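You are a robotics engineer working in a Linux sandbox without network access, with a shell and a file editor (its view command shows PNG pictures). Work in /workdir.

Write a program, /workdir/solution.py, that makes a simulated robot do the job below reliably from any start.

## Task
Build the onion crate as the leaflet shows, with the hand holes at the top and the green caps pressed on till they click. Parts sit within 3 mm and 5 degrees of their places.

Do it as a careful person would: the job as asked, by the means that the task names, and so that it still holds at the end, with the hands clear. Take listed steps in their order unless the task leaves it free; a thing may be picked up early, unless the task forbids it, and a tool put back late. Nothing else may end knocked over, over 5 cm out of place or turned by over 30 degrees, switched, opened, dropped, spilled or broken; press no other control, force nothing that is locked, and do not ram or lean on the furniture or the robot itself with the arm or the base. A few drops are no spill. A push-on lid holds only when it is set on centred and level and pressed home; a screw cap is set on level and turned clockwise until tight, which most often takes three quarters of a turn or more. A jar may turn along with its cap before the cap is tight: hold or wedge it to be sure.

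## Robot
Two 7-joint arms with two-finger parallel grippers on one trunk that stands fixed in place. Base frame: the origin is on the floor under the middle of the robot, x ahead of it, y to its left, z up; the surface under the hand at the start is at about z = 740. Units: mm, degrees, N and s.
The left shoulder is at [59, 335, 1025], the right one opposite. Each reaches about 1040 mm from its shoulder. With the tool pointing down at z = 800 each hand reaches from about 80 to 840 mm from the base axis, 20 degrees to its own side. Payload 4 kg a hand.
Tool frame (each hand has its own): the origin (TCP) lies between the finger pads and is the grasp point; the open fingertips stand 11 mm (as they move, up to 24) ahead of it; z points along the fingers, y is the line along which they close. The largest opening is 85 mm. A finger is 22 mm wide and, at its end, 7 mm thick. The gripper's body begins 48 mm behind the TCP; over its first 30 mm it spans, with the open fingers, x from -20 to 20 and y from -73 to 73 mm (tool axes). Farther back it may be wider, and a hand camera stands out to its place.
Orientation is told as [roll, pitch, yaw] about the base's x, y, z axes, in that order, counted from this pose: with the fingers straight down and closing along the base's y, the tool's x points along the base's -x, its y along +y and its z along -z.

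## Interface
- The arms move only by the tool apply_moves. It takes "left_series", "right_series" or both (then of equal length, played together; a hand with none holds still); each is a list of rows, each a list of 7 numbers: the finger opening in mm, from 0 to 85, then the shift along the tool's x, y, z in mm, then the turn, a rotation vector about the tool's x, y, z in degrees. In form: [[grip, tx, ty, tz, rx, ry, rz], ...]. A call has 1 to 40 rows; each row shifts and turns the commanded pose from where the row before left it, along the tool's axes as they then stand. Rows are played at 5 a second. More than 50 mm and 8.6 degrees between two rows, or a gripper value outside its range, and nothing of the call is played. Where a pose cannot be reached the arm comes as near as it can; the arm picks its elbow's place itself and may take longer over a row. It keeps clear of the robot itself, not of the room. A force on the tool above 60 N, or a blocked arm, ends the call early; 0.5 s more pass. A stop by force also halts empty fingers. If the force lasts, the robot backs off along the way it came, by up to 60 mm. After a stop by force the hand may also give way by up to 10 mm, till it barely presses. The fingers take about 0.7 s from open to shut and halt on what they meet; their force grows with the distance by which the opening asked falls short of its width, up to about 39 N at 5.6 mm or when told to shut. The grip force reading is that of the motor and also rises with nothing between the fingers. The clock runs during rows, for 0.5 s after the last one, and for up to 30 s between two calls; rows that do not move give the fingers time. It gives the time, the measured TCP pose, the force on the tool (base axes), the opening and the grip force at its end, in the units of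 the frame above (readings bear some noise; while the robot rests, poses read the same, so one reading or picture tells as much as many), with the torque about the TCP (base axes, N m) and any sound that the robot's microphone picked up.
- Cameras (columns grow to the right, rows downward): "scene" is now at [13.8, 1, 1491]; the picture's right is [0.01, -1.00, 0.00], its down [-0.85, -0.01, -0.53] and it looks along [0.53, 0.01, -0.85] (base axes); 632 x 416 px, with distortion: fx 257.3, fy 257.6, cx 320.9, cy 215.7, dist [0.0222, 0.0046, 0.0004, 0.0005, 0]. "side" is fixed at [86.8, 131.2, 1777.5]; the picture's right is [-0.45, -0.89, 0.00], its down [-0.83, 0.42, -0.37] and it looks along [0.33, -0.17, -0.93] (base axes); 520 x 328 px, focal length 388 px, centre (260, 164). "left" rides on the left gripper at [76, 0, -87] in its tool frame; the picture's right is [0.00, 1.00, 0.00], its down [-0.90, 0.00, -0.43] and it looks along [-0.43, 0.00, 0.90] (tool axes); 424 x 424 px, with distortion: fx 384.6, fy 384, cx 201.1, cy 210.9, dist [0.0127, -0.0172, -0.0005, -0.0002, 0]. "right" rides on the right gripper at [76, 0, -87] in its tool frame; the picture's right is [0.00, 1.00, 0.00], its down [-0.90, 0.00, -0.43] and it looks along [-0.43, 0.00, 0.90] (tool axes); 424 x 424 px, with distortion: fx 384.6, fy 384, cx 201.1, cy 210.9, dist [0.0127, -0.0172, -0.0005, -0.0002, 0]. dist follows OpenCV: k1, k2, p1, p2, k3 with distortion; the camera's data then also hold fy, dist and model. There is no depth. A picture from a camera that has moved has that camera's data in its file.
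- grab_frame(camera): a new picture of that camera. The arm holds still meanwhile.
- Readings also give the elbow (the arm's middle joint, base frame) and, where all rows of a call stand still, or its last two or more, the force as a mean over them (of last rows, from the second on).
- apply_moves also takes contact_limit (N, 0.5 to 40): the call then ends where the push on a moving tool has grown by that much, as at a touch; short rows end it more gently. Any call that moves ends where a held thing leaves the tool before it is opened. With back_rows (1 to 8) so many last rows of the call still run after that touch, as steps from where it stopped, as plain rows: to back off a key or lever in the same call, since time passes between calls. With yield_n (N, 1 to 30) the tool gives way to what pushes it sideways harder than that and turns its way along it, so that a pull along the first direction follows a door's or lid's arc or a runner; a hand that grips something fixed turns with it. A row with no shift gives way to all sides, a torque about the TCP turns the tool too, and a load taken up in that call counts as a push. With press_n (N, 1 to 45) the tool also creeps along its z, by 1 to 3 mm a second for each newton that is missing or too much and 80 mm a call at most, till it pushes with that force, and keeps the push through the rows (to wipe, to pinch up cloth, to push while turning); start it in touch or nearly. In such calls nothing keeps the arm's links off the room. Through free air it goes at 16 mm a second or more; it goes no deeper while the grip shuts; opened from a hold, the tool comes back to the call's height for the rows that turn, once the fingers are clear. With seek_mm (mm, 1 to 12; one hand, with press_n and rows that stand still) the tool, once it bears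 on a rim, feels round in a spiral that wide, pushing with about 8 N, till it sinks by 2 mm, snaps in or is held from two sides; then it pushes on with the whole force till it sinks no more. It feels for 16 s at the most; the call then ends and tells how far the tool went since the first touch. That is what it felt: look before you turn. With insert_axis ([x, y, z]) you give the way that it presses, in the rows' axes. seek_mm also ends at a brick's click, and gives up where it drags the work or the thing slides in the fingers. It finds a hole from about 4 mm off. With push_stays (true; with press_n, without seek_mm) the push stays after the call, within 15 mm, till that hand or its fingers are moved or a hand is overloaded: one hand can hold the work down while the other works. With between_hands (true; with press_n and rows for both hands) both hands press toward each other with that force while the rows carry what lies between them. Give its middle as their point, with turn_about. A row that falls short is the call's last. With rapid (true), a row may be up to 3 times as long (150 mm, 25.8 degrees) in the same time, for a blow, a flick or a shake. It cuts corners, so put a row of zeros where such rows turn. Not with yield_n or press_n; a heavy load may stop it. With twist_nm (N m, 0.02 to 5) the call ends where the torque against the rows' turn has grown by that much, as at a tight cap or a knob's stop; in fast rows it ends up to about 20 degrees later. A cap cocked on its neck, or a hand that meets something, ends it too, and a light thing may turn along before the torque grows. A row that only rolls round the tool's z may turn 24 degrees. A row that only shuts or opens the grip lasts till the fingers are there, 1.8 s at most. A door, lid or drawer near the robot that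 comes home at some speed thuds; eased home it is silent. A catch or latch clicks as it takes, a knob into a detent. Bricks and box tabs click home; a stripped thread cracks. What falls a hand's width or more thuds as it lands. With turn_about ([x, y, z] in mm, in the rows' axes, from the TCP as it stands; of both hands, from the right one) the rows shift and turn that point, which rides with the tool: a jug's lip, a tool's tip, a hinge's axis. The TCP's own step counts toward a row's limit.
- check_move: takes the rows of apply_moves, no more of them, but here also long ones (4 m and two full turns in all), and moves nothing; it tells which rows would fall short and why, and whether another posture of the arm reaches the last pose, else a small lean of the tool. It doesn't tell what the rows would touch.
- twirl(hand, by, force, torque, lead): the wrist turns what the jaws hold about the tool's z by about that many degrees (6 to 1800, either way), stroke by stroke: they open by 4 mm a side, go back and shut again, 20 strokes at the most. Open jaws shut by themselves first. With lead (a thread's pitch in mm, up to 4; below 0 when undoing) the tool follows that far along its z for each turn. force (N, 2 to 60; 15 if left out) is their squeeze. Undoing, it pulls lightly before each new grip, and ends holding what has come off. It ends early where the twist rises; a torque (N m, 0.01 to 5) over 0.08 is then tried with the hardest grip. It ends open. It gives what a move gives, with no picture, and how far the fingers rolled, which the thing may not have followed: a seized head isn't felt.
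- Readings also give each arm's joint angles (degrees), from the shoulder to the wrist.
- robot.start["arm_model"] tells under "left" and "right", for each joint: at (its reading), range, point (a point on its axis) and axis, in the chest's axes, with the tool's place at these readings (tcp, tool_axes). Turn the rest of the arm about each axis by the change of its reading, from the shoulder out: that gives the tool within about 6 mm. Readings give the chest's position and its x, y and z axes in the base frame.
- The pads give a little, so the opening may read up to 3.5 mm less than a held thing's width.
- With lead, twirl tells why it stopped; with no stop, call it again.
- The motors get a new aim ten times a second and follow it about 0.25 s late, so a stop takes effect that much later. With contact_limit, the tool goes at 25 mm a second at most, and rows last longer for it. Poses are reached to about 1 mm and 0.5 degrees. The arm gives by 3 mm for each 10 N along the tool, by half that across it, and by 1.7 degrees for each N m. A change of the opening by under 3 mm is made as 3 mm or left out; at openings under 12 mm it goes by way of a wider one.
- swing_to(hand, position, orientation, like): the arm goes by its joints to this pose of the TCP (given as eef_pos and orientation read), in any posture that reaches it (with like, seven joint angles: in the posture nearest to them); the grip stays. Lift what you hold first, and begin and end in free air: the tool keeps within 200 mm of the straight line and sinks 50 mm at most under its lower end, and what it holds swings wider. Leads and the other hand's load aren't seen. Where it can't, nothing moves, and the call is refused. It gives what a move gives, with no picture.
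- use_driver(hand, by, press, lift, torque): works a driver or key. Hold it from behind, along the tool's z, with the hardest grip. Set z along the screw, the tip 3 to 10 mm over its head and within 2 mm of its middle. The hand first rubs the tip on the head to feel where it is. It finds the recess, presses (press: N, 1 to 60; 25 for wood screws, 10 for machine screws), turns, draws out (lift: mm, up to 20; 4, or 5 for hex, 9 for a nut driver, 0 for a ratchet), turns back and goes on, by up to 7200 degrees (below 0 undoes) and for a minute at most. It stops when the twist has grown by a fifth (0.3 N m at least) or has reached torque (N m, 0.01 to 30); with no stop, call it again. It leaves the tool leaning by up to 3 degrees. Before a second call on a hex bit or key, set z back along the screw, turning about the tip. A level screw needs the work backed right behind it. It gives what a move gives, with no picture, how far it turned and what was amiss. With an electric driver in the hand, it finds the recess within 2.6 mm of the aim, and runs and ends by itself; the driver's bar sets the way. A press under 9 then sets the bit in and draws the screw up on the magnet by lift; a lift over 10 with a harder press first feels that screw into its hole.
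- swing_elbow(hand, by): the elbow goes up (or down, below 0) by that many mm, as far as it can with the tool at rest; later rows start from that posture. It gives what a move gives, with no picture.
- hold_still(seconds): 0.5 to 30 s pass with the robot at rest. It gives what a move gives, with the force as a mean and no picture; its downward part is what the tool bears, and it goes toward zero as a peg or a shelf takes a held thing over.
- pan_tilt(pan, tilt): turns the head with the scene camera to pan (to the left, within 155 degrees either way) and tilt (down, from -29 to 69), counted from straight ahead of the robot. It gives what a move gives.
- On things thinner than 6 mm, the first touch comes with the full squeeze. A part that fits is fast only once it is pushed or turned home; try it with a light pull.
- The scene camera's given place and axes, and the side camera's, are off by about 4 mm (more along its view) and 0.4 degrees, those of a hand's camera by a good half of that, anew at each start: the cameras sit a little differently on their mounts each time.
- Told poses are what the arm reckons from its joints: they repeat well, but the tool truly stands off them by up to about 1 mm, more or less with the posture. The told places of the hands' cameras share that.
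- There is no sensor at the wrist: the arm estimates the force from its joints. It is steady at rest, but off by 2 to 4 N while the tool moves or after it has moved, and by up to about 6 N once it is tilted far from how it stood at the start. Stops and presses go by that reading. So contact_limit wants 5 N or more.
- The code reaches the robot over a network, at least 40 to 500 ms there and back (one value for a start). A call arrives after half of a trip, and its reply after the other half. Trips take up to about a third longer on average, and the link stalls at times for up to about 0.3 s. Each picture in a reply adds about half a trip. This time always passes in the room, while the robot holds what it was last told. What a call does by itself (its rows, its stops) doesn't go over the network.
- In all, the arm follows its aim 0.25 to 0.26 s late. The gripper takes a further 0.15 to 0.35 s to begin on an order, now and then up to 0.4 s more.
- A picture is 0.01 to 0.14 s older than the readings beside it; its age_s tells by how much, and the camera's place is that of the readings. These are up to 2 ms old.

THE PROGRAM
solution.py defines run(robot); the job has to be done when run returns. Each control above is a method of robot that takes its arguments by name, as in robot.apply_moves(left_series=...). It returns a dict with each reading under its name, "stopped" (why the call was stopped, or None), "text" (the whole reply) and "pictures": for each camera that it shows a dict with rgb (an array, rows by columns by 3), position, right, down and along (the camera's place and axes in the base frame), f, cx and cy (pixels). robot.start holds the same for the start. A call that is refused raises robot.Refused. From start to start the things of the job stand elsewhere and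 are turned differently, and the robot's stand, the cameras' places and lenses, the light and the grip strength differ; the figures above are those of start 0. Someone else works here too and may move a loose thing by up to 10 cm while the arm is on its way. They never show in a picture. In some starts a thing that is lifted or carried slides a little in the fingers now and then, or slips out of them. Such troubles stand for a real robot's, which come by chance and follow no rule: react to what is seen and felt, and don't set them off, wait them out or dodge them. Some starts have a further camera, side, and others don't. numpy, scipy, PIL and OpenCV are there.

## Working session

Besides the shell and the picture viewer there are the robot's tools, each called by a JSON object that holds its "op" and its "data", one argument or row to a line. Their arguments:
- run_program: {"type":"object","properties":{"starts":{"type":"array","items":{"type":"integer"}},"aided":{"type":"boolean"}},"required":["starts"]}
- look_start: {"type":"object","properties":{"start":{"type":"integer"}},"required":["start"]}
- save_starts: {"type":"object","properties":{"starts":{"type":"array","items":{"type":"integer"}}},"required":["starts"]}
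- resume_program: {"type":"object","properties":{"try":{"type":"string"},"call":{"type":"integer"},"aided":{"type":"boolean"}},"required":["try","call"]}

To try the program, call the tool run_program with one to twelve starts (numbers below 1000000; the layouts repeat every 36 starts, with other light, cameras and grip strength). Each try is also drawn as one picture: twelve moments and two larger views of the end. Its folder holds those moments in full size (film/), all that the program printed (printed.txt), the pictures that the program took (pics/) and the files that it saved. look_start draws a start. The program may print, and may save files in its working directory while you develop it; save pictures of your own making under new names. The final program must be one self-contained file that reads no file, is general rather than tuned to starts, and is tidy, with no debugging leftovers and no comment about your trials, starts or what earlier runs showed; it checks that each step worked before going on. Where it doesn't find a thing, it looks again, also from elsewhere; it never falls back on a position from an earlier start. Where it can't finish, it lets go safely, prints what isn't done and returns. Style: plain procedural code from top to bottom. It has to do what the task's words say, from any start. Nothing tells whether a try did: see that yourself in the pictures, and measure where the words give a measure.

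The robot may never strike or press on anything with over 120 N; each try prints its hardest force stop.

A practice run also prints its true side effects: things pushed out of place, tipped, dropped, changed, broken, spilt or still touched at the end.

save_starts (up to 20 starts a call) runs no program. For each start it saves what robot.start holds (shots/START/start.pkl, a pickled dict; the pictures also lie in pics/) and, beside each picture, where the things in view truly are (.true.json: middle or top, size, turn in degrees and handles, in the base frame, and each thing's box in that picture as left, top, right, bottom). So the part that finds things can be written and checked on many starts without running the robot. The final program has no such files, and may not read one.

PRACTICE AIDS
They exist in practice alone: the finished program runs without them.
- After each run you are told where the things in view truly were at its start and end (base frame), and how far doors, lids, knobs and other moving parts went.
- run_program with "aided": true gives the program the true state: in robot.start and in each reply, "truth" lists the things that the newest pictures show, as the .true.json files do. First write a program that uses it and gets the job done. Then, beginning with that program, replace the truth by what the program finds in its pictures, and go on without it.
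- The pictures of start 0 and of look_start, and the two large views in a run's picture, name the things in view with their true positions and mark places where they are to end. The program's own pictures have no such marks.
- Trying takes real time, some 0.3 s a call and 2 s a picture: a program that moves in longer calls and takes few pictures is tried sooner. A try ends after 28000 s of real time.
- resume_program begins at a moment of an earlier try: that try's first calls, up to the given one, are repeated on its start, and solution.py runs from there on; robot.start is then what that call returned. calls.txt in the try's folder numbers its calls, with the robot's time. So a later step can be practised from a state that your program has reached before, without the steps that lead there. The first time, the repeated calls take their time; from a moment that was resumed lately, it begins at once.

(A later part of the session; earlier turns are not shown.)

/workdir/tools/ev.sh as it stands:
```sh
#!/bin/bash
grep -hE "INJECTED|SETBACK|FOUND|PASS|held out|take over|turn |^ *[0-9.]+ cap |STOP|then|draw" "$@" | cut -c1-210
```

```bash
cd /workdir && for s in 16 31 35 21; do echo "=== $s"; tools/ev.sh runs/020_start$s/log.txt | grep -v " then " | cut -c1-180; done
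```

```text
=== 16
 108.0 draw 104.13 [-130.    0.    0.] -0.28
 128.7 drawn [4.4, 0.0, 4.6] [-0.21, 0.13, -0.31]
 416.4 INJECTED drop of slat [436.2, -72.0, 783.6] on board [ -2.58 -64.18  25.6 ] None
 419.2    STOP the held thing left the tool; the commanded pose is now the measured one
 661.1 INJECTED drop of rail [436.3, -74.5, 905.8] on board [ -0.27 -64.04 147.8 ] None
 664.1    STOP the held thing left the tool; the commanded pose is now the measured one
 664.1 SETBACK the rail slipped from the fingers
 708.8 FOUND rail [436.23 -75.22 865.52] on board [   0.05  -65.55  102.52    0.09   -0.01 -179.98] (array([-1.23,  0.22,  0.48]), -97.0, 0)
 733.6 INJECTED drop of rail [613.3, 133.7, 940.1] on board [-229.64   83.6   182.1 ] thud
 737.8    STOP the held thing left the tool; the commanded pose is now the measured one
 737.8 SETBACK the rail slipped from the fingers
 799.2 FOUND rail [715.71 244.98 752.01] on board [-352.84  174.78  -10.99   -1.97   -2.66  -47.41] (array([ 0.29,  1.02, -0.01]), 36.0, 4)
 868.4 cap [ 410.57 -524.65  750.61] tilt 0.0 [-0. -0.  1.] 0.89
 958.1 cap [ 389.65 -391.56  758.18] tilt 0.0 [0. 0. 1.] 0.87
1026.8 cap [ 424.45 -314.62  758.21] tilt 0.0 [0. 0. 1.] 0.88
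1113.4 cap [ 461.2  -266.7   758.61] tilt 0.0 [-0. -0.  1.] 0.87
=== 31
 123.8 draw 73.23 [-40.  60.   0.] 2.83
 145.5 drawn [3.0, -3.4, 4.0] [-0.03, 0.0, -0.28]
 386.2 INJECTED drop of end board [629.3, -37.2, 947.4] on board [104.47  -1.07 189.4 ] None
 390.3    STOP the held thing left the tool; the commanded pose is now the measured one
 390.3 SETBACK the end board slipped from the fingers
 436.4 FOUND end board [629.3  -35.16 809.25] on board [105.84   0.71   0.25   0.25  -0.38  90.  ] (array([-1.3 , -0.84, -0.25]), 102.0, 0)
 473.5 INJECTED drop of slat [497.0, 1.7, 946.2] on board [-15.64  64.26 188.2 ] None
 477.8    STOP the held thing left the tool; the commanded pose is now the measured one
 477.8 SETBACK the slat slipped from the fingers
 521.4 FOUND slat [511.82   6.07 774.39] on board [ -0.14  65.09  -0.6    0.03  -0.69 179.98] (array([ 0.18, -1.07,  0.61]), -168.0, 0)
 911.1 cap [ 378.99 -495.22  759.23] tilt 0.0 [0. 0. 1.] 0.81
 985.9 cap [ 459.54 -443.66  759.28] tilt 0.0 [0. 0. 1.] 0.77
1060.8 cap [ 434.07 -343.65  758.83] tilt 0.0 [0. 0. 1.] 0.87
1172.2 SETBACK the cap is not in its seat
1219.0 cap [ 449.3  -294.62  759.38] tilt 0.0 [0. 0. 1.] 0.83
1302.2 cap [635.52 -58.28 873.08] tilt 124.51 [ 0.34 -0.75 -0.57] 0.62
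1302.2 turn right 9.36 (1.5, 0) leans [ -0. -45.] [-0.   55.51] to [ 499.43 -450.55  770.19] [0.   0.41 0.91]
1351.5 cap [ 498.85 -413.75  771.86] tilt 160.52 [ 0.23 -0.25 -0.94] 0.84
1351.5 turn right 2.08 (2.9, 6) leans [ -0. -30.] [ 0.   24.52] to [ 493.9  -436.3   781.17] [ 0.48 -0.83 -0.28]
1398.6 cap [ 501.53 -443.81  778.03] tilt 110.06 [ 0.42 -0.84 -0.34] 0.79
1398.6 turn right 7.28 (1.5, 0) leans [ -0. -40.] [ 0.   58.06] to [ 499.43 -448.26  769.27] [0.   0.21 0.98]
1449.5 cap [ 503.58 -448.31  776.78] tilt 0.0 [0. 0. 1.] 0.83
=== 35
 114.7 draw 100.67 [-60. -20.   0.] 40.77
 131.7 drawn [3.4, -0.2, 2.0] [0.27, -0.19, -0.24]
 195.9 draw 45.38 [0. 0. 0.] 45.38
 258.7 draw 44.33 [0. 0. 0.] 44.33
 313.2 draw 44.86 [0. 0. 0.] 44.86
 331.4 INJECTED drop of end board [562.2, -25.5, 1000.5] on board [  18.76 -131.84  242.5 ] thud
 336.8    STOP the held thing left the tool; the commanded pose is now the measured one
 336.8 SETBACK the end board slipped from the fingers
 382.6 FOUND end board [555.37  52.39 760.64] on board [  -9.93 -107.14    2.57    5.44  124.3   124.45] (array([-0.37, -0.39,  0.36]), -17.0, 90)
 382.6 draw 45.03 [  0. -80.   0.] -1.17
 410.1 drawn [1.1, 7.5, 2.9] [0.46, 0.6, 0.69]
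 432.1 PASS left 2.21 (1.5, 1) [-11.93  24.3   94.  ] 16 taker 1.34 (3.4, 16) [36.   -0.   97.92] [0. 0.]
 450.2 SETBACK the end board is not where it was
 476.3 FOUND end board [551.41  12.14 761.36] on board [  -8.12 -100.33    3.41    2.4   126.26  126.14] (array([ 0.59,  0.86, -0.36]), -2.0, 90)
 476.3 PASS left 2.15 (2.1, 1) [11.79 24.32 94.  ] 16 taker 1.34 (3.4, 16) [-36.     0.    97.92] [0. 0.]
 513.8 held out [-1.27  0.14 -1.27  0.11  0.28 -0.42] 0.95 120 16.0
 522.6 take over [-0.2  -1.66  0.6  -0.16  0.13  0.46] 0.88 171
 824.9 INJECTED drop of slat [557.8, -3.9, 817.4] on board [ -1.24 -64.95  59.4 ] None
 827.7    STOP the held thing left the tool; the commanded pose is now the measured one
 853.1    STOP stopped in row 10 (left hand): the held thing left the tool; the commanded pose is now the measured one
 853.1 SETBACK the slat slipped from the fingers
 890.9 FOUND slat [547.8  315.83 763.43] on board [-23.74 245.21   3.98  58.16  85.35 103.33] (array([ 0.2 ,  0.17, -0.43]), -57.0, 96)
 890.9 PASS left 2.19 (9.6, 0) [56.06 20.96 17.  ] 27 taker 0.08 (4.2, 0) [-0.   -0.   27.92] [0. 0.]
 903.5 PASS left 2.19 (9.6, 0) [56.06 20.96 17.  ] 27 taker 0.08 (4.2, 0) [ 0.    0.   27.92] [0. 0.]
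 919.2 held out [-0.78 -1.45 -0.74  0.27  0.16 -0.03] 0.95 88 27.2
 927.4 take over [-0.23 -0.31  1.18 -0.07 -0.02 -0.4 ] 0.84 158
1078.7 INJECTED drop of rail [558.1, 126.1, 875.3] on board [ -0.24  65.43 117.3 ] None
1081.9    STOP the held thing left the tool; the commanded pose is now the measured one
1152.3 cap [ 593.57 -325.64  751.96] tilt 0.0 [-0.  0.  1.] 0.8
1251.1 cap [ 465.74 -198.76  758.5 ] tilt 0.0 [-0.  0.  1.] 0.76
1349.3 cap [ 444.8  -149.85  758.13] tilt 0.0 [0. 0. 1.] 0.83
1372.2    STOP stopped in row 9 (right hand): the held thing left the tool; the commanded pose is now the measured one
1372.2 SETBACK the cap slipped from the fingers
1419.2 cap [ 524.51 -114.77  760.38] tilt 130.03 [ 0.76 -0.06 -0.64] 0.75
1419.2 turn right 0.83 (1.3, 4) leans [ -0. -10.] [-0.   14.03] to [ 553.08 -207.9   781.17] [ 0.48 -0.83 -0.28]
1464.4 cap [ 555.43 -209.96  777.82] tilt 92.17 [ 0.46 -0.89 -0.04] 0.79
1464.4 turn right 4.75 (1.2, 0) leans [-0. 45.] [ -0.   -35.17] to [ 558.6  -215.08  767.27] [-0.   -0.21  0.98]
1509.5 cap [ 559.03 -215.72  776.25] tilt 0.0 [-0.  0.  1.] 0.77
1578.6 cap [519.45 -48.91 759.11] tilt 0.0 [-0.  0.  1.] 0.81
1633.2 SETBACK no cap could be taken
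1666.7 cap [511.44 -58.44 759.07] tilt 0.0 [-0.  0.  1.] 0.49
1714.1 SETBACK no cap could be taken
1748.5 cap [493.39 -69.09 759.12] tilt 135.31 [-0.09 -0.7  -0.71] 0.81
1748.5 turn right 0.97 (1.3, 0) leans [  0. -10.] [ 0.   19.31] to [ 553.08 -207.9   781.17] [ 0.48 -0.83 -0.28]
1792.3 cap [ 558.29 -214.05  776.88] tilt 116.66 [ 0.43 -0.78 -0.45] 0.73
1792.3 turn right 7.68 (1.4, 0) leans [  0. -55.] [-0.   49.66] to [ 560.1  -155.54  769.62] [-0.1   0.18  0.98]
1850.7 cap [ 561.15 -153.76  776.61] tilt 0.0 [0. 0. 1.] 0.8
=== 21
 247.4 INJECTED drop of end board [427.0, -27.5, 1002.1] on board [ -37.87 -140.4   244.1 ] thud
 253.3    STOP the held thing left the tool; the commanded pose is now the measured one
 253.3 SETBACK the end board slipped from the fingers
 293.0 FOUND end board [408.66  -4.6  754.42] on board [ -35.19 -166.07  -10.97   31.44 -102.42 -121.24] (array([-0.66,  1.6 ,  0.58]), 18.0, 82)
 293.0 PASS left 1.64 (4.5, 0) [-12.04  16.35  33.  ] 66 taker 0.64 (2.5, 0) [24.68 -0.   83.46] [ 0. 10.]
 330.6 held out [ 0.71  1.49 -3.24  0.62  0.42  1.23] 0.96 123 65.9
 336.6 take over [-0.6  -3.86  4.56 -1.22 -0.32  0.13] 0.88 253
 806.2 cap [ 384.22 -374.03  752.01] tilt 0.0 [-0.  0.  1.] 0.83
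 879.6 SETBACK the cap is not in its seat
 918.7 cap [ 294.98 -318.39  758.8 ] tilt 0.0 [0. 0. 1.] 0.79
 991.5 cap [ 340.02 -197.48  758.59] tilt 0.0 [0. 0. 1.] 0.85
1067.1 cap [ 447.77 -147.5   758.52] tilt 0.0 [0. 0. 1.] 0.8
1152.9 cap [374.83  64.82 887.61] tilt 0.0 [0. 0. 1.] 0.9
```

```bash
cd /workdir; ls; wc -l src/*.py; ls runs | tail -20; cat tools/build.sh; cat /tmp/x.py
```

```text
__pycache__
pics
runs
shots
solution.py
src
src_v1
src_v2
start0
tools
view
   252 src/a_geo.py
   305 src/b_vis.py
   119 src/c_find.py
   304 src/d_move.py
    80 src/dev.py
   125 src/e_job.py
   196 src/f_take.py
   246 src/g_put.py
   226 src/h_more.py
   161 src/i_lost.py
   149 src/z_run.py
  2163 total
014_start3
014_start4
014_start5
014_start7
014_start8
014_start9
015_start0
016_start0
017_start0
018_start0
018_start12
018_start3
018_start7
019_start3
020_start16
020_start21
020_start25
020_start31
020_start35
020_start6
#!/bin/bash
# build.sh [final]
cd /workdir
if [ "$1" = final ]; then cat src/[a-z]_*.py | grep -v '#DEV' > solution.py; else cat src/[a-z]_*.py src/dev.py $2 > solution.py; fi
python3 -m py_compile solution.py && wc -l solution.py
DROP = {"post": 0.15, "end board": 0.25, "slat": 0.12, "rail": 0.25, "cap": 0.0, "rows": (8, 50)}
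_persist = persist
def persist(action, attempts):
    return _persist(action, attempts[:5])
```

```bash
cd /workdir; cat src/a_geo.py src/b_vis.py
```

```text
"""Build the onion crate: posts, end boards, slats, top rails and caps, in the leaflet's order.

Every part is located by fitting its known edges to the camera pictures. One hand carries a part
while the other watches it, so that the part's seat in the fingers is measured just before it is
put in. Poses are 4 x 4 matrices in the base frame; units are mm, degrees and N.
"""
import itertools

import cv2
import numpy as np
from numpy.linalg import inv, norm
from scipy.spatial import cKDTree
from scipy.spatial.transform import Rotation

# ---------------------------------------------------------------- poses

X, Y, Z = np.eye(3)
UP = Z
FINGERS_DOWN = np.diag([-1.0, 1.0, -1.0])


def frame(position=(0, 0, 0), turn=(0, 0, 0)):
    """A pose from a position and a rotation vector."""
    pose = np.eye(4)
    pose[:3, :3] = cv2.Rodrigues(np.radians(turn, dtype=float))[0]
    pose[:3, 3] = position
    return pose


def frames(steps):
    """Many poses at once, each from a shift and a rotation vector."""
    poses = np.tile(np.eye(4), (len(steps), 1, 1))
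    poses[:, :3, :3] = Rotation.from_rotvec(steps[:, 3:], degrees=True).as_matrix()
    poses[:, :3, 3] = steps[:, :3]
    return poses


def level(x, y, z, yaw=0.0):
    return frame((x, y, z), (0, 0, yaw))


def from_axes(position, axes):
    pose = np.eye(4)
    u, _, v = np.linalg.svd(np.array(axes, float).T)
    pose[:3, :3] = u @ v
    pose[:3, 3] = position
    return pose


def step_of(pose):
    """The shift and the rotation vector of a pose, as six numbers."""
    return np.r_[pose[:3, 3], Rotation.from_matrix(pose[:3, :3]).as_rotvec(degrees=True)]


def stepped(pose, step):
    return pose @ frame(step[:3], step[3:])


def shifted(pose, by):
    return frame(by) @ pose


def apply(pose, points):
    return np.asarray(points, float) @ pose[:3, :3].T + pose[:3, 3]


def yaw_of(pose):
    return np.degrees(np.arctan2(pose[1, 0], pose[0, 0]))


def angle_between(a, b):
    return np.degrees(np.arccos(np.clip(np.dot(a, b) / norm(a) / norm(b), -1, 1)))


def wrap(angle):
    return (angle + 180) % 360 - 180


def unit(v):
    return v / np.maximum(norm(v, axis=-1, keepdims=True), 1e-9)


# ---------------------------------------------------------------- the parts and the hands

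TABLE = 740.0
MAT = TABLE + 8
TENON = 15.7
POST_HEIGHT = 103.0
PIN_HEIGHT = 21.3
BEVEL = 0.15
CORNERS = [(105, 65), (-105, 65), (-105, -65), (105, -65)]
CAP_PROFILE = [(8.3, 0.0), (11.2, 5.5), (12.0, 11.5), (10.8, 17.5), (6.3, 23.0)]


def loop(points):
    return list(zip(points, points[1:] + points[:1]))


def rectangle(x, y, half_x, half_y, z):
    return loop([(x + a * half_x, y + b * half_y, z) for a, b in ((-1, -1), (1, -1), (1, 1), (-1, 1))])


def circle(x, y, radius, z):
    return loop([(x + radius * np.cos(a), y + radius * np.sin(a), z) for a in np.arange(16) * np.pi / 8])


def prism(outline, axis, low, high, ridges):
    """The edges of an outline drawn out along an axis; ridges are its sharp corners."""
    near = [np.insert(np.array(p, float), axis, low + BEVEL) for p in outline]
    far = [np.insert(np.array(p, float), axis, high - BEVEL) for p in outline]
    return loop(near) + loop(far) + [(near[i], far[i]) for i in ridges]


def block(x0, x1, y0, y1, z0, z1):
    outline = [(x0 + BEVEL, y0 + BEVEL), (x1 - BEVEL, y0 + BEVEL), (x1 - BEVEL, y1 - BEVEL), (x0 + BEVEL, y1 - BEVEL)]
    return prism(outline, 2, z0, z1, range(4))


def along_edges(edges, spacing, trim):
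    """Points along edges, with each one's direction and the number of its edge."""
    points, directions, numbers = [], [], []
    for number, (a, b) in enumerate(np.array(edges, float)):
        length = norm(b - a)
        margin = min(trim, length / 2)
        steps = np.linspace(margin, length - margin, int((length - 2 * margin) / spacing) + 1)
        points.append(a + np.outer(steps, (b - a) / length))
        directions.append(np.tile((b - a) / length, (len(steps), 1)))
        numbers.append(np.full(len(steps), number))
    return np.vstack(points), np.vstack(directions), np.concatenate(numbers)


def shape(edges, boxes, bounds=None):
    """What is known of a kind of part: edges to look for, and boxes that hide or obstruct."""
    boxes = np.array(boxes, float)
    bounds = boxes if bounds is None else np.array(bounds, float)
    wire = along_edges(sum((block(*box) for box in bounds), []), 4.0, 0.0)[0]
    return {"edges": along_edges(edges, 2.0, 1.3), "boxes": boxes, "bounds": bounds, "wire": wire,
            "long edges": [edge for edge in np.array(edges, float) if norm(edge[1] - edge[0]) > 60],
            "middle": (wire.min(0) + wire.max(0)) / 2,
            "outline": np.array(list(itertools.product(*zip(wire.min(0), wire.max(0)))))}


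def board_shape():
    box = (-122, 122, -82, 82, -18, 0)
    sockets = sum((rectangle(x, y, 7.2, 7.2, 0) for x, y in CORNERS), [])
    return shape(block(*box) + sockets, [box])


def post_shape():
    """The origin is at the shoulder above the tenon; the grooves face +x and +y."""
    h, w, g = POST_HEIGHT, 12 - BEVEL, 3.85
    outline = [(-w, -w), (w, -w), (w, -g), (6, -g), (6, g), (w, g), (w, w), (g, w), (g, 6), (-g, 6), (-g, w), (-w, w)]
    tenon = (-7, 7, -7, 7, -TENON, 1)
    edges = prism(outline, 2, 0, h, (0, 1, 2, 5, 6, 7, 10, 11)) + block(*tenon)
    boxes = [(-12, 6, -12, 6, 0, h), (-12, 12, -12, -g, 0, h), (-12, -g, -12, 12, 0, h), (g, 12, g, 12, 0, h),
             tenon, (-3.6, 3.6, -3.6, 3.6, h - 1, h + PIN_HEIGHT)]
    return shape(edges, boxes, [(-12, 12, -12, 12, 0, h), tenon, (-4, 4, -4, 4, h, h + PIN_HEIGHT)])


def end_shape():
    x, top = 58.5 - BEVEL, 102 - BEVEL
    edges = prism([(-x, BEVEL), (x, BEVEL), (x, top), (-x, top)], 1, -3.5, 3.5, range(4))
    edges += [((-22, y, z), (22, y, z)) for y in (-3.35, 3.35) for z in (66, 86)]
    boxes = [(-58.5, 58.5, -3.5, 3.5, 0, 66), (-58.5, 58.5, -3.5, 3.5, 86, 102),
             (-58.5, -29, -3.5, 3.5, 0, 102), (29, 58.5, -3.5, 3.5, 0, 102)]
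    return shape(edges, boxes, [(-58.5, 58.5, -3.5, 3.5, 0, 102)])


def slat_shape():
    quarter = [(98.35, 15.0), (96.5, 16.85), (76.5, 16.85), (68.5, 13.35)]
    half = quarter + [(-x, z) for x, z in quarter[::-1]]
    outline = [(x, 17 + z) for x, z in half] + [(-x, 17 - z) for x, z in half]
    boxes = [(-98.5, 98.5, -3.5, 3.5, 3.5, 30.5), (-98, -75, -3.5, 3.5, 0, 34), (75, 98, -3.5, 3.5, 0, 34)]
    return shape(prism(outline, 1, -3.5, 3.5, (0, 7, 8, 15)), boxes, [(-98.5, 98.5, -3.5, 3.5, 0, 34)])


def rail_shape():
    box = (-120, 120, -13, 13, 0, 10)
    holes = sum((circle(x, 0, 4.35, z) for x in (-105, 105) for z in (0, 10)), [])
    return shape(block(*box) + holes, [box])


def cap_shape():
    return shape(circle(0, 0, 4.3, 0), [(-9, 9, -9, 9, 0, 23)], [(-11, 11, -11, 11, 0, 23)])


def fixture(*boxes):
    return shape(block(*boxes[0]), boxes)


SHAPES = {
    "board": board_shape(), "post": post_shape(), "end board": end_shape(), "slat": slat_shape(),
    "rail": rail_shape(), "cap": cap_shape(),
    "left mat": fixture((-31, 290, -140, 140, -8, 0),
                        *[(38 * i - 8, 38 * i + 8, y - 8, y + 8, 0, 12) for i in range(6) for y in (-85, 85)],
                        (205, 290, -72, -60, 0, 8), (205, 290, 60, 72, 0, 8)),
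    "right mat": fixture((-130, 190, -140, 140, -8, 0), (-20, 20, -116, 116, 0, 17),
                         (72, 88, -50, 50, 0, 10), (137, 153, -50, 50, 0, 10)),
    "leaflet": fixture((0, 4, -211, 211, 0, 302)),
}

WOODEN = ("post", "end board", "slat", "rail")

# The turns after which a part has the same outline, but its grooves or its hand hole elsewhere.
LOOK_ALIKES = {"post": [level(0, 0, 0, yaw) for yaw in (90, 180, 270)], "end board": [frame((0, 0, 102), (180, 0, 0))]}

# Where the parts lie ready, in the frame of their mat.
LAID_OUT = {
    "left mat": [("slat", level(38 * i, 0, 0, 90)) for i in range(6)]
    + [("rail", level(x, 0, 8, 90)) for x in (222, 270)],
    "right mat": [("post", level(0, y, 2 + TENON, -90)) for y in (96, 32, -32, -96)]
    + [("end board", level(x, 0, 0, 90)) for x in (80, 145)],
}

LEAFLET_LEAN = frame(turn=(0, 28, 0))
CAMERA_ON_TOOL = from_axes((75.7, 0, -86.55), [(0, 1, 0), (-0.9026, 0, -0.4305), (-0.4305, 0, 0.9026)])


def fingertip(gap):
    """How far the fingertips stand ahead of the TCP."""
    return np.sqrt(55 ** 2 - ((gap - 13) / 2) ** 2) - 31


def hand_boxes(gap):
    """The gripper as boxes in the tool frame: first the fingers, then its body, camera and wrist."""
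    tip, y = fingertip(gap), gap / 2
    finger = [(-11, 11, y, y + 7, tip - 38, tip), (-11, 11, y, y + 14, tip - 38, tip - 4),
              (-14, 14, y + 10, y + 21, tip - 40, tip - 26), (-19, 19, y, y + 31, -48, tip - 37),
              (-19, 19, y, min(73, y + 43), -48, tip - 55)]
    mirrored = [(x0, x1, -y1, -y0, z0, z1) for x0, x1, y0, y1, z0, z1 in finger]
    body = [(-20, 20, -73, 73, -95, -48), (-40, 40, -45, 45, -150, -78), (-57, -28, -25, 25, -128, -79),
            (40, 104, -22, 22, -125, -79), (-48, 75, -48, 48, -230, -145), (-50, 50, -50, 50, -360, -230)]
    return np.array(finger + mirrored + body, float)


def box_corners(boxes):
    return boxes[:, list(itertools.product((0, 1), (2, 3), (4, 5)))].reshape(-1, 3)


def distance_to_boxes(points, boxes):
    outside = np.maximum(boxes[:, 0::2, None] - points.T, points.T - boxes[:, 1::2, None])
    return np.sqrt((np.maximum(outside, 0) ** 2).sum(1).min(initial=1e6))


def new_part(kind, pose):
    return {"kind": kind, "pose": pose}


def middle_of(part):
    return apply(part["pose"], SHAPES[part["kind"]]["middle"])


# ---------------------------------------------------------------- pictures

def make_view(camera, picture, correction, parts, hands):
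    """A picture, freed of distortion, with its camera's pose; hands are the grippers in it, as (pose, boxes)."""
    told = from_axes(picture["position"], [picture["right"], picture["down"], picture["along"]])
    lens = np.array([[picture["f"], 0, picture["cx"]], [0, picture.get("fy", picture["f"]), picture["cy"]], [0, 0, 1]])
    maps = cv2.initUndistortRectifyMap(lens, np.array(picture.get("dist", np.zeros(5)), float), None, lens,
                                       picture["rgb"].shape[1::-1], cv2.CV_32FC1)
    image = cv2.GaussianBlur(picture["rgb"].astype(np.float32) / 255, (0, 0), 0.7)
    image = cv2.remap(image, *maps, cv2.INTER_CUBIC, borderMode=cv2.BORDER_REPLICATE)
    noise = float(np.median(norm(image[:, 2:] - image[:, :-2], axis=2)))
    return {"camera": camera, "told": told, "pose": told @ correction, "lens": lens, "image": image, "noise": noise,
            "parts": parts, "hands": hands}


def project(view, points):
    """The pixels of points in the base frame."""
    local = (points - view["pose"][:3, 3]) @ (view["pose"][:3, :3] @ view["lens"].T)
    return local[..., :2] / np.maximum(local[..., 2:], 1e-3)


def ray_of(view, pixels):
    return unit(np.insert(np.asarray(pixels, float), 2, 1, axis=-1) @ (view["pose"][:3, :3] @ inv(view["lens"])).T)


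def at_height(view, pixel, z):
    """Where the rays through pixels meet a level plane."""
    ray = ray_of(view, pixel)
    return view["pose"][:3, 3] + ray * (z - view["pose"][2, 3]) / np.minimum(ray[..., 2:], -1e-3)


def in_picture(view, pixels, margin=5):
    height, width = view["image"].shape[:2]
    return ((pixels >= margin) & (pixels <= np.array([width, height]) - 1 - margin)).all(-1)


def lookup(image, pixels):
    """Interpolated image values at an array of pixels."""
    flat = np.clip(pixels, -9, 9999).reshape(-1, 2).astype(np.float32)
    padded = np.resize(flat, (len(flat) // 1000 + 1, 1000, 2))
    values = cv2.remap(image, padded, None, cv2.INTER_LINEAR, borderMode=cv2.BORDER_REPLICATE)
    return values.reshape((-1,) + image.shape[2:])[:len(flat)].reshape(pixels.shape[:-1] + image.shape[2:])


def crosses(low, high, pace):
    """Which lines of sight pass through a box, given its corners from the eye and one over each line's run."""
    a, b = low[..., None] * pace, high[..., None] * pace
    enter, leave = np.minimum(a, b).max(-2), np.maximum(a, b).min(-2)
    return (enter < leave) & (leave > 0) & (enter < 1)


def unhidden(view, points):
    """Which points the camera sees past the known parts and the grippers."""
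    eye = view["pose"][:3, 3]
    solids = [(pose, boxes, 1.2) for pose, boxes in view["hands"]]
    solids += [(p["pose"], SHAPES[p["kind"]]["boxes"], -0.45) for p in view["parts"]]
    runs, seen = np.ascontiguousarray((points - eye).T), np.ones(len(points), bool)
    for pose, boxes, margin in solids:
        start, pace = (eye - pose[:3, 3]) @ pose[:3, :3], 1 / (pose[:3, :3].T @ runs + 1e-9)
        low, high = boxes[:, 0::2] - margin - start, boxes[:, 1::2] + margin - start
        near = np.flatnonzero(seen & crosses(low.min(0), high.max(0), pace))
        seen[near] = ~crosses(low, high, pace[:, near]).any(0)
    return seen


def cap_outline(eye):
    """The outline of a cap as it is seen from a point in its own frame."""
    angles = np.arange(48) * np.pi / 24
    rings = np.array([(r * np.cos(a), r * np.sin(a), z) for r, z in CAP_PROFILE for a in angles])
    sight = unit(np.array([0, 0, 11.5]) - eye)
    across = np.linalg.svd(sight[None])[2][1:]
    flat = (rings - eye) @ across.T / ((rings - eye) @ sight)[:, None]
    rim = rings[cv2.convexHull(flat.astype(np.float32), returnPoints=False)[:, 0]]
    points, directions, _ = along_edges(loop(list(rim)), 1.5, 0.75)
    return points, directions


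def edge_points(view, part):
    """A part's edge points in its own frame, with the outlines of its round pieces."""
    points, directions, numbers = SHAPES[part["kind"]]["edges"]
    eye = apply(inv(part["pose"]), view["pose"][:3, 3])
    if part["kind"] == "post":
        side = unit(np.cross(eye, UP)) * 4.0
        pin = [(s * side + UP * (POST_HEIGHT + 1), s * side + UP * (POST_HEIGHT + PIN_HEIGHT - 3)) for s in (-1, 1)]
        more, ways, extra = along_edges(pin, 1.5, 0.5)
        return np.vstack([points, more]), np.vstack([directions, ways]), np.r_[numbers, 500 + extra]
    if part["kind"] == "cap":
        more, ways = cap_outline(eye)
        return np.vstack([points, more]), np.vstack([directions, ways]), np.r_[numbers, np.full(len(more), 500)]
    return points, directions, numbers


def visible_edges(view, parts):
    """The parts' edge points that can be seen. Those that can't be told from other edges get no weight."""
    columns = []
    for index, part in enumerate(parts):
        local, directions, numbers = edge_points(view, part)
        columns.append((np.full(len(local), index), numbers, apply(part["pose"], local), directions @ part["pose"][:3, :3].T))
    owner, number, points, directions = (np.concatenate(column) for column in zip(*columns))
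    keep = in_picture(view, project(view, points))
    keep[keep] = unhidden(view, points[keep])
    owner, number, points, directions = owner[keep], number[keep], points[keep], directions[keep]
    pixels = project(view, points)
    tangent = project(view, points + 0.1 * directions) - pixels
    scale = norm(tangent, axis=1) * 10
    tangent = unit(tangent)
    normal = np.stack([-tangent[:, 1], tangent[:, 0]], 1)
    size, keep = np.minimum(scale / 1.5, 1), scale > 0.08
    if len(pixels):
        i, j = cKDTree(pixels).query_pairs(4.5, output_type="ndarray").T
        apart = np.abs(((pixels[i] - pixels[j]) * normal[i]).sum(1))
        rivals = ((owner[i] != owner[j]) | (number[i] != number[j])) & (apart > 0.9) & (apart < 3.0)
        rivals &= np.abs((tangent[i] * tangent[j]).sum(1)) > 0.96
        keep[i[rivals]] = keep[j[rivals]] = False
    return {"owner": owner, "points": points, "directions": directions, "pixels": pixels,
            "tangent": tangent, "normal": normal, "size": size, "weight": size * keep}


def match_edges(view, edges, reach):
    """How far across each edge point the picture shows an edge, and how sure that is."""
    across = np.arange(-reach - 1.25, reach + 1.3, 0.25)
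    line = (edges["pixels"][:, None] + across[:, None] * edges["normal"][:, None]).astype(np.float32)
    profile = sum(lookup(view["image"], line + np.float32(along * edges["tangent"][:, None])) for along in range(-2, 3)) / 5
    slope = np.sqrt((profile[:, 8:] - profile[:, :-8]) ** 2 @ np.ones(3, np.float32))
    across = across[5:-5]
    left, middle, right = slope[:, :-2], slope[:, 1:-1], slope[:, 2:]
    merit = middle * ((middle >= left) & (middle > right)) * np.exp(-(across / reach) ** 2)
    pick = (np.arange(len(merit)), merit.argmax(1))
    bend = np.minimum(left[pick] - 2 * middle[pick] + right[pick], -1e-9)
    offset = across[pick[1]] + 0.125 * np.clip((left[pick] - right[pick]) / bend, -1, 1)
    floor = 0.012 + 1.2 * view["noise"]
    sure = np.clip((middle[pick] - floor) / (2 * floor), 0, 1) * (merit[pick] > 0)
    return offset, sure


def pixel_motion(view, points, about):
    """How the pixels of points move with the six numbers of a step of the frame that carries them."""
    axes = about[:3, :3].T
    arms = points - about[:3, 3]
    motion = [np.broadcast_to(axis, points.shape) for axis in axes]
    motion += [np.radians(np.cross(axis, arms)) for axis in axes]
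    here = project(view, points)
    return np.stack([(project(view, points + 0.01 * m) - here) * 100 for m in motion], 2)


def body(members, about, spread):
    """Parts or views that a fit may move as one about a frame, or each in its own if that is None.
    Spread tells how far they may go each of the six ways."""
    return {"members": members, "about": about, "spread": np.array(spread, float) + 1e-4,
            "step": np.zeros(6), "start": [m["pose"] for m in members]}


def is_among(thing, things):
    return any(other is thing for other in things)


def move_body(b, step):
    b["step"] = step
    change = frame(step[:3], step[3:])
    for member, start in zip(b["members"], b["start"]):
        member["pose"] = start @ change if b["about"] is None else b["about"] @ change @ inv(b["about"]) @ start


def fit(views, bodies, fixed=(), reaches=(5, 3.5, 2.5, 2.5)):
    """Move the bodies till the edges of their parts lie on those in the pictures.

    A body of views corrects their cameras. Each part gets how much of its edges should show as
    "shown", and the share of that which was found as "found".
    """
    parts = [m for b in bodies for m in b["members"] if "kind" in m] + list(fixed)
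    spread = np.concatenate([b["spread"] for b in bodies])
    for reach in reaches:
        rows, offsets, weights, shares, owners = [], [], [], [], []
        for view in views:
            edges = visible_edges(view, parts)
            offset, sure = match_edges(view, edges, reach)
            row = np.zeros((len(offset), 6 * len(bodies)))
            for k, b in enumerate(bodies):
                moved = np.array([is_among(part, b["members"]) - is_among(view, b["members"]) for part in parts])
                about = view["pose"] if b["about"] is None else stepped(b["about"], b["step"])
                motion = pixel_motion(view, edges["points"], about)
                row[:, 6 * k:6 * k + 6] = np.einsum("ni,nij->nj", edges["normal"], motion) * moved[edges["owner"], None]
            rows.append(row), offsets.append(offset), weights.append(sure * edges["weight"])
            shares.append(edges["weight"]), owners.append(edges["owner"])
        row, offset, weight, share, owner = (np.concatenate(c) for c in (rows, offsets, weights, shares, owners))
        so_far = np.concatenate([b["step"] for b in bodies])
        change = np.zeros(len(spread))
        for tolerance in reach * np.array([0.6, 0.45, 0.3, 0.25, 0.25]):
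            miss = offset - row @ change
            trust = weight / (1 + (miss / tolerance) ** 2) ** 2
            normal = (row.T * trust) @ row + np.diag(spread ** -2)
            change = np.linalg.solve(normal, (row.T * trust) @ offset - so_far / spread ** 2)
        for k, b in enumerate(bodies):
            move_body(b, (so_far + change)[6 * k:6 * k + 6])
    hit = (np.abs(offset - row @ change) < 1.0) & (weight > 0.1 * share)
    for k, part in enumerate(parts):
        part["shown"] = share[owner == k].sum()
        part["found"] = (share * hit)[owner == k].sum() / max(part["shown"], 10)


def edge_maps(view):
    """The strength of the picture's edges for each of eight directions, from 0 to 1."""
    if "edge maps" not in view:
        gx = cv2.Sobel(view["image"], cv2.CV_32F, 1, 0) / 4
        gy = cv2.Sobel(view["image"], cv2.CV_32F, 0, 1) / 4
        xx, xy, yy = (product @ np.ones(3, np.float32) for product in (gx * gx, gx * gy, gy * gy))
        strength = np.maximum(np.sqrt(xx + yy) - 1.5 * view["noise"], 0)
        strength /= strength + 0.07
        angles = np.arange(8, dtype=np.float32)[:, None, None] * np.float32(np.pi / 8)
        share = (xx * np.cos(angles) ** 2 + xy * np.sin(2 * angles) + yy * np.sin(angles) ** 2) / (xx + yy + 1e-9)
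        view["edge maps"] = strength * share * share * share
    return view["edge maps"]


def sector_of(run_x, run_y):
    """Which of the eight edge maps shows an edge that runs this way in the picture."""
    return (np.arctan2(run_x, -run_y) * np.float32(8 / np.pi) + 8.5).astype(int) % 8


def widened(maps, grain):
    """Edge maps that forgive a miss of about half a grain, in pixels, and are empty at the border."""
    width = 2 * int(grain / 2) + 1
    maps = np.array([cv2.GaussianBlur(cv2.dilate(m, np.ones((width, width))), (0, 0), grain / 3) for m in maps])
    maps[:, [0, -1]] = maps[:, :, [0, -1]] = 0
    return maps


def support(view, maps, poses, points, directions, weights):
    """For each of many poses, how well the edge maps bear out edge points that are given in its frame."""
    cameras = np.float32(view["lens"] @ (inv(view["pose"]) @ poses)[:, :3])
    points, directions = np.float32(np.c_[points, np.ones(len(points))].T), np.float32(directions.T)
    scores = []
    for chunk in np.array_split(cameras, len(cameras) // 200 + 1):
        (x, y, z), (dx, dy, dz) = (chunk @ points).swapaxes(0, 1), (chunk[:, :, :3] @ directions).swapaxes(0, 1)
        x, y = x / np.maximum(z, 1), y / np.maximum(z, 1)
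        column, row = np.clip(x + 0.5, 0, maps.shape[2] - 1).astype(int), np.clip(y + 0.5, 0, maps.shape[1] - 1).astype(int)
        scores.append(maps[sector_of(dx - x * dz, dy - y * dz), row, column] @ np.float32(weights))
    return np.concatenate(scores)


def best_step(views, parts, about, spans, grain):
    """Of a grid of steps about a frame, within spans each way, the one that lays the parts' edges best."""
    seen = [(view, visible_edges(view, parts)) for view in views]
    seen = [(view, edges) for view, edges in seen if len(edges["owner"]) > 5]
    if not seen:
        return np.zeros(6)
    speeds = [np.percentile(norm(pixel_motion(view, edges["points"], about), axis=1), 85, axis=0) for view, edges in seen]
    sweep = np.array(spans) * np.max(speeds, axis=0)
    while np.prod(2 * np.ceil(sweep / grain) + 1) > 30000:
        grain *= 1.15
    grid = np.array(list(itertools.product(*[np.linspace(-span, span, 2 * int(count) + 1)
                                             for span, count in zip(spans, np.ceil(sweep / grain))])))
    poses, score = about @ frames(grid) @ inv(about), 0
    for view, edges in seen:
        every = len(edges["owner"]) * len(grid) // 5000000 + 1
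        score += every * support(view, widened(edge_maps(view), grain), poses,
                                 *(edges[key][::every] for key in ("points", "directions", "weight")))
    return grid[np.argmax(score * (1 - 0.04 * norm(grid / (np.array(spans) + 1e-6), axis=1)))]


def search(views, b, spans, grain=3.0):
    """Move a body of parts by the step that lays its edges best."""
    step = best_step(views, b["members"], stepped(b["about"], b["step"]), spans, grain)
    move_body(b, step_of(stepped(stepped(np.eye(4), b["step"]), step)))


def locate(views, members, about, spread, spans, doubtful=0.93):
    """Fit parts where they are thought to be and, if in doubt, where a search puts them; keep the better."""
    near = body(members, about, spread)
    fit(views, [near], reaches=(3, 2.5))
    scores = [(part["found"], part["shown"]) for part in members]
    if share_found(members) < doubtful:
        before = share_found(members)
        wide = body(members, stepped(about, near["step"]), spread)
        search(views, wide, spans, 2.0)
        fit(views, [body(members, stepped(wide["about"], wide["step"]), 2 * np.array(spread))], reaches=(4, 3, 2.5))
        if share_found(members) < before + 0.04:
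            move_body(near, near["step"])
            for part, score in zip(members, scores):
                part["found"], part["shown"] = score
    return share_found(members)


def at_edges(maps, edges):
    column, row = np.round(edges["pixels"]).astype(int).T
    return maps[sector_of(*edges["tangent"].T), row, column]


def tell_which_way_round(views, part, margin):
    """Turn a part's pose to a look-alike, if the pictures show its grooves or hole there better by a margin."""
    poses = [part["pose"]] + [part["pose"] @ turn for turn in LOOK_ALIKES.get(part["kind"], [])]
    scores = np.r_[margin, np.zeros(len(poses) - 1)]
    for view in views:
        maps = widened(edge_maps(view), 2.0)
        for k, part["pose"] in enumerate(poses):
            edges = visible_edges(view, [part])
            scores[k] += (edges["weight"] + edges["size"]) / 2 @ (at_edges(maps, edges) - 0.35)
    if len(poses) > 1: log("   round", scores - scores[0])  #DEV
    part["pose"] = poses[scores.argmax()]


def share_found(parts):
    return sum(part["found"] * part["shown"] for part in parts) / max(sum(part["shown"] for part in parts), 1)
```

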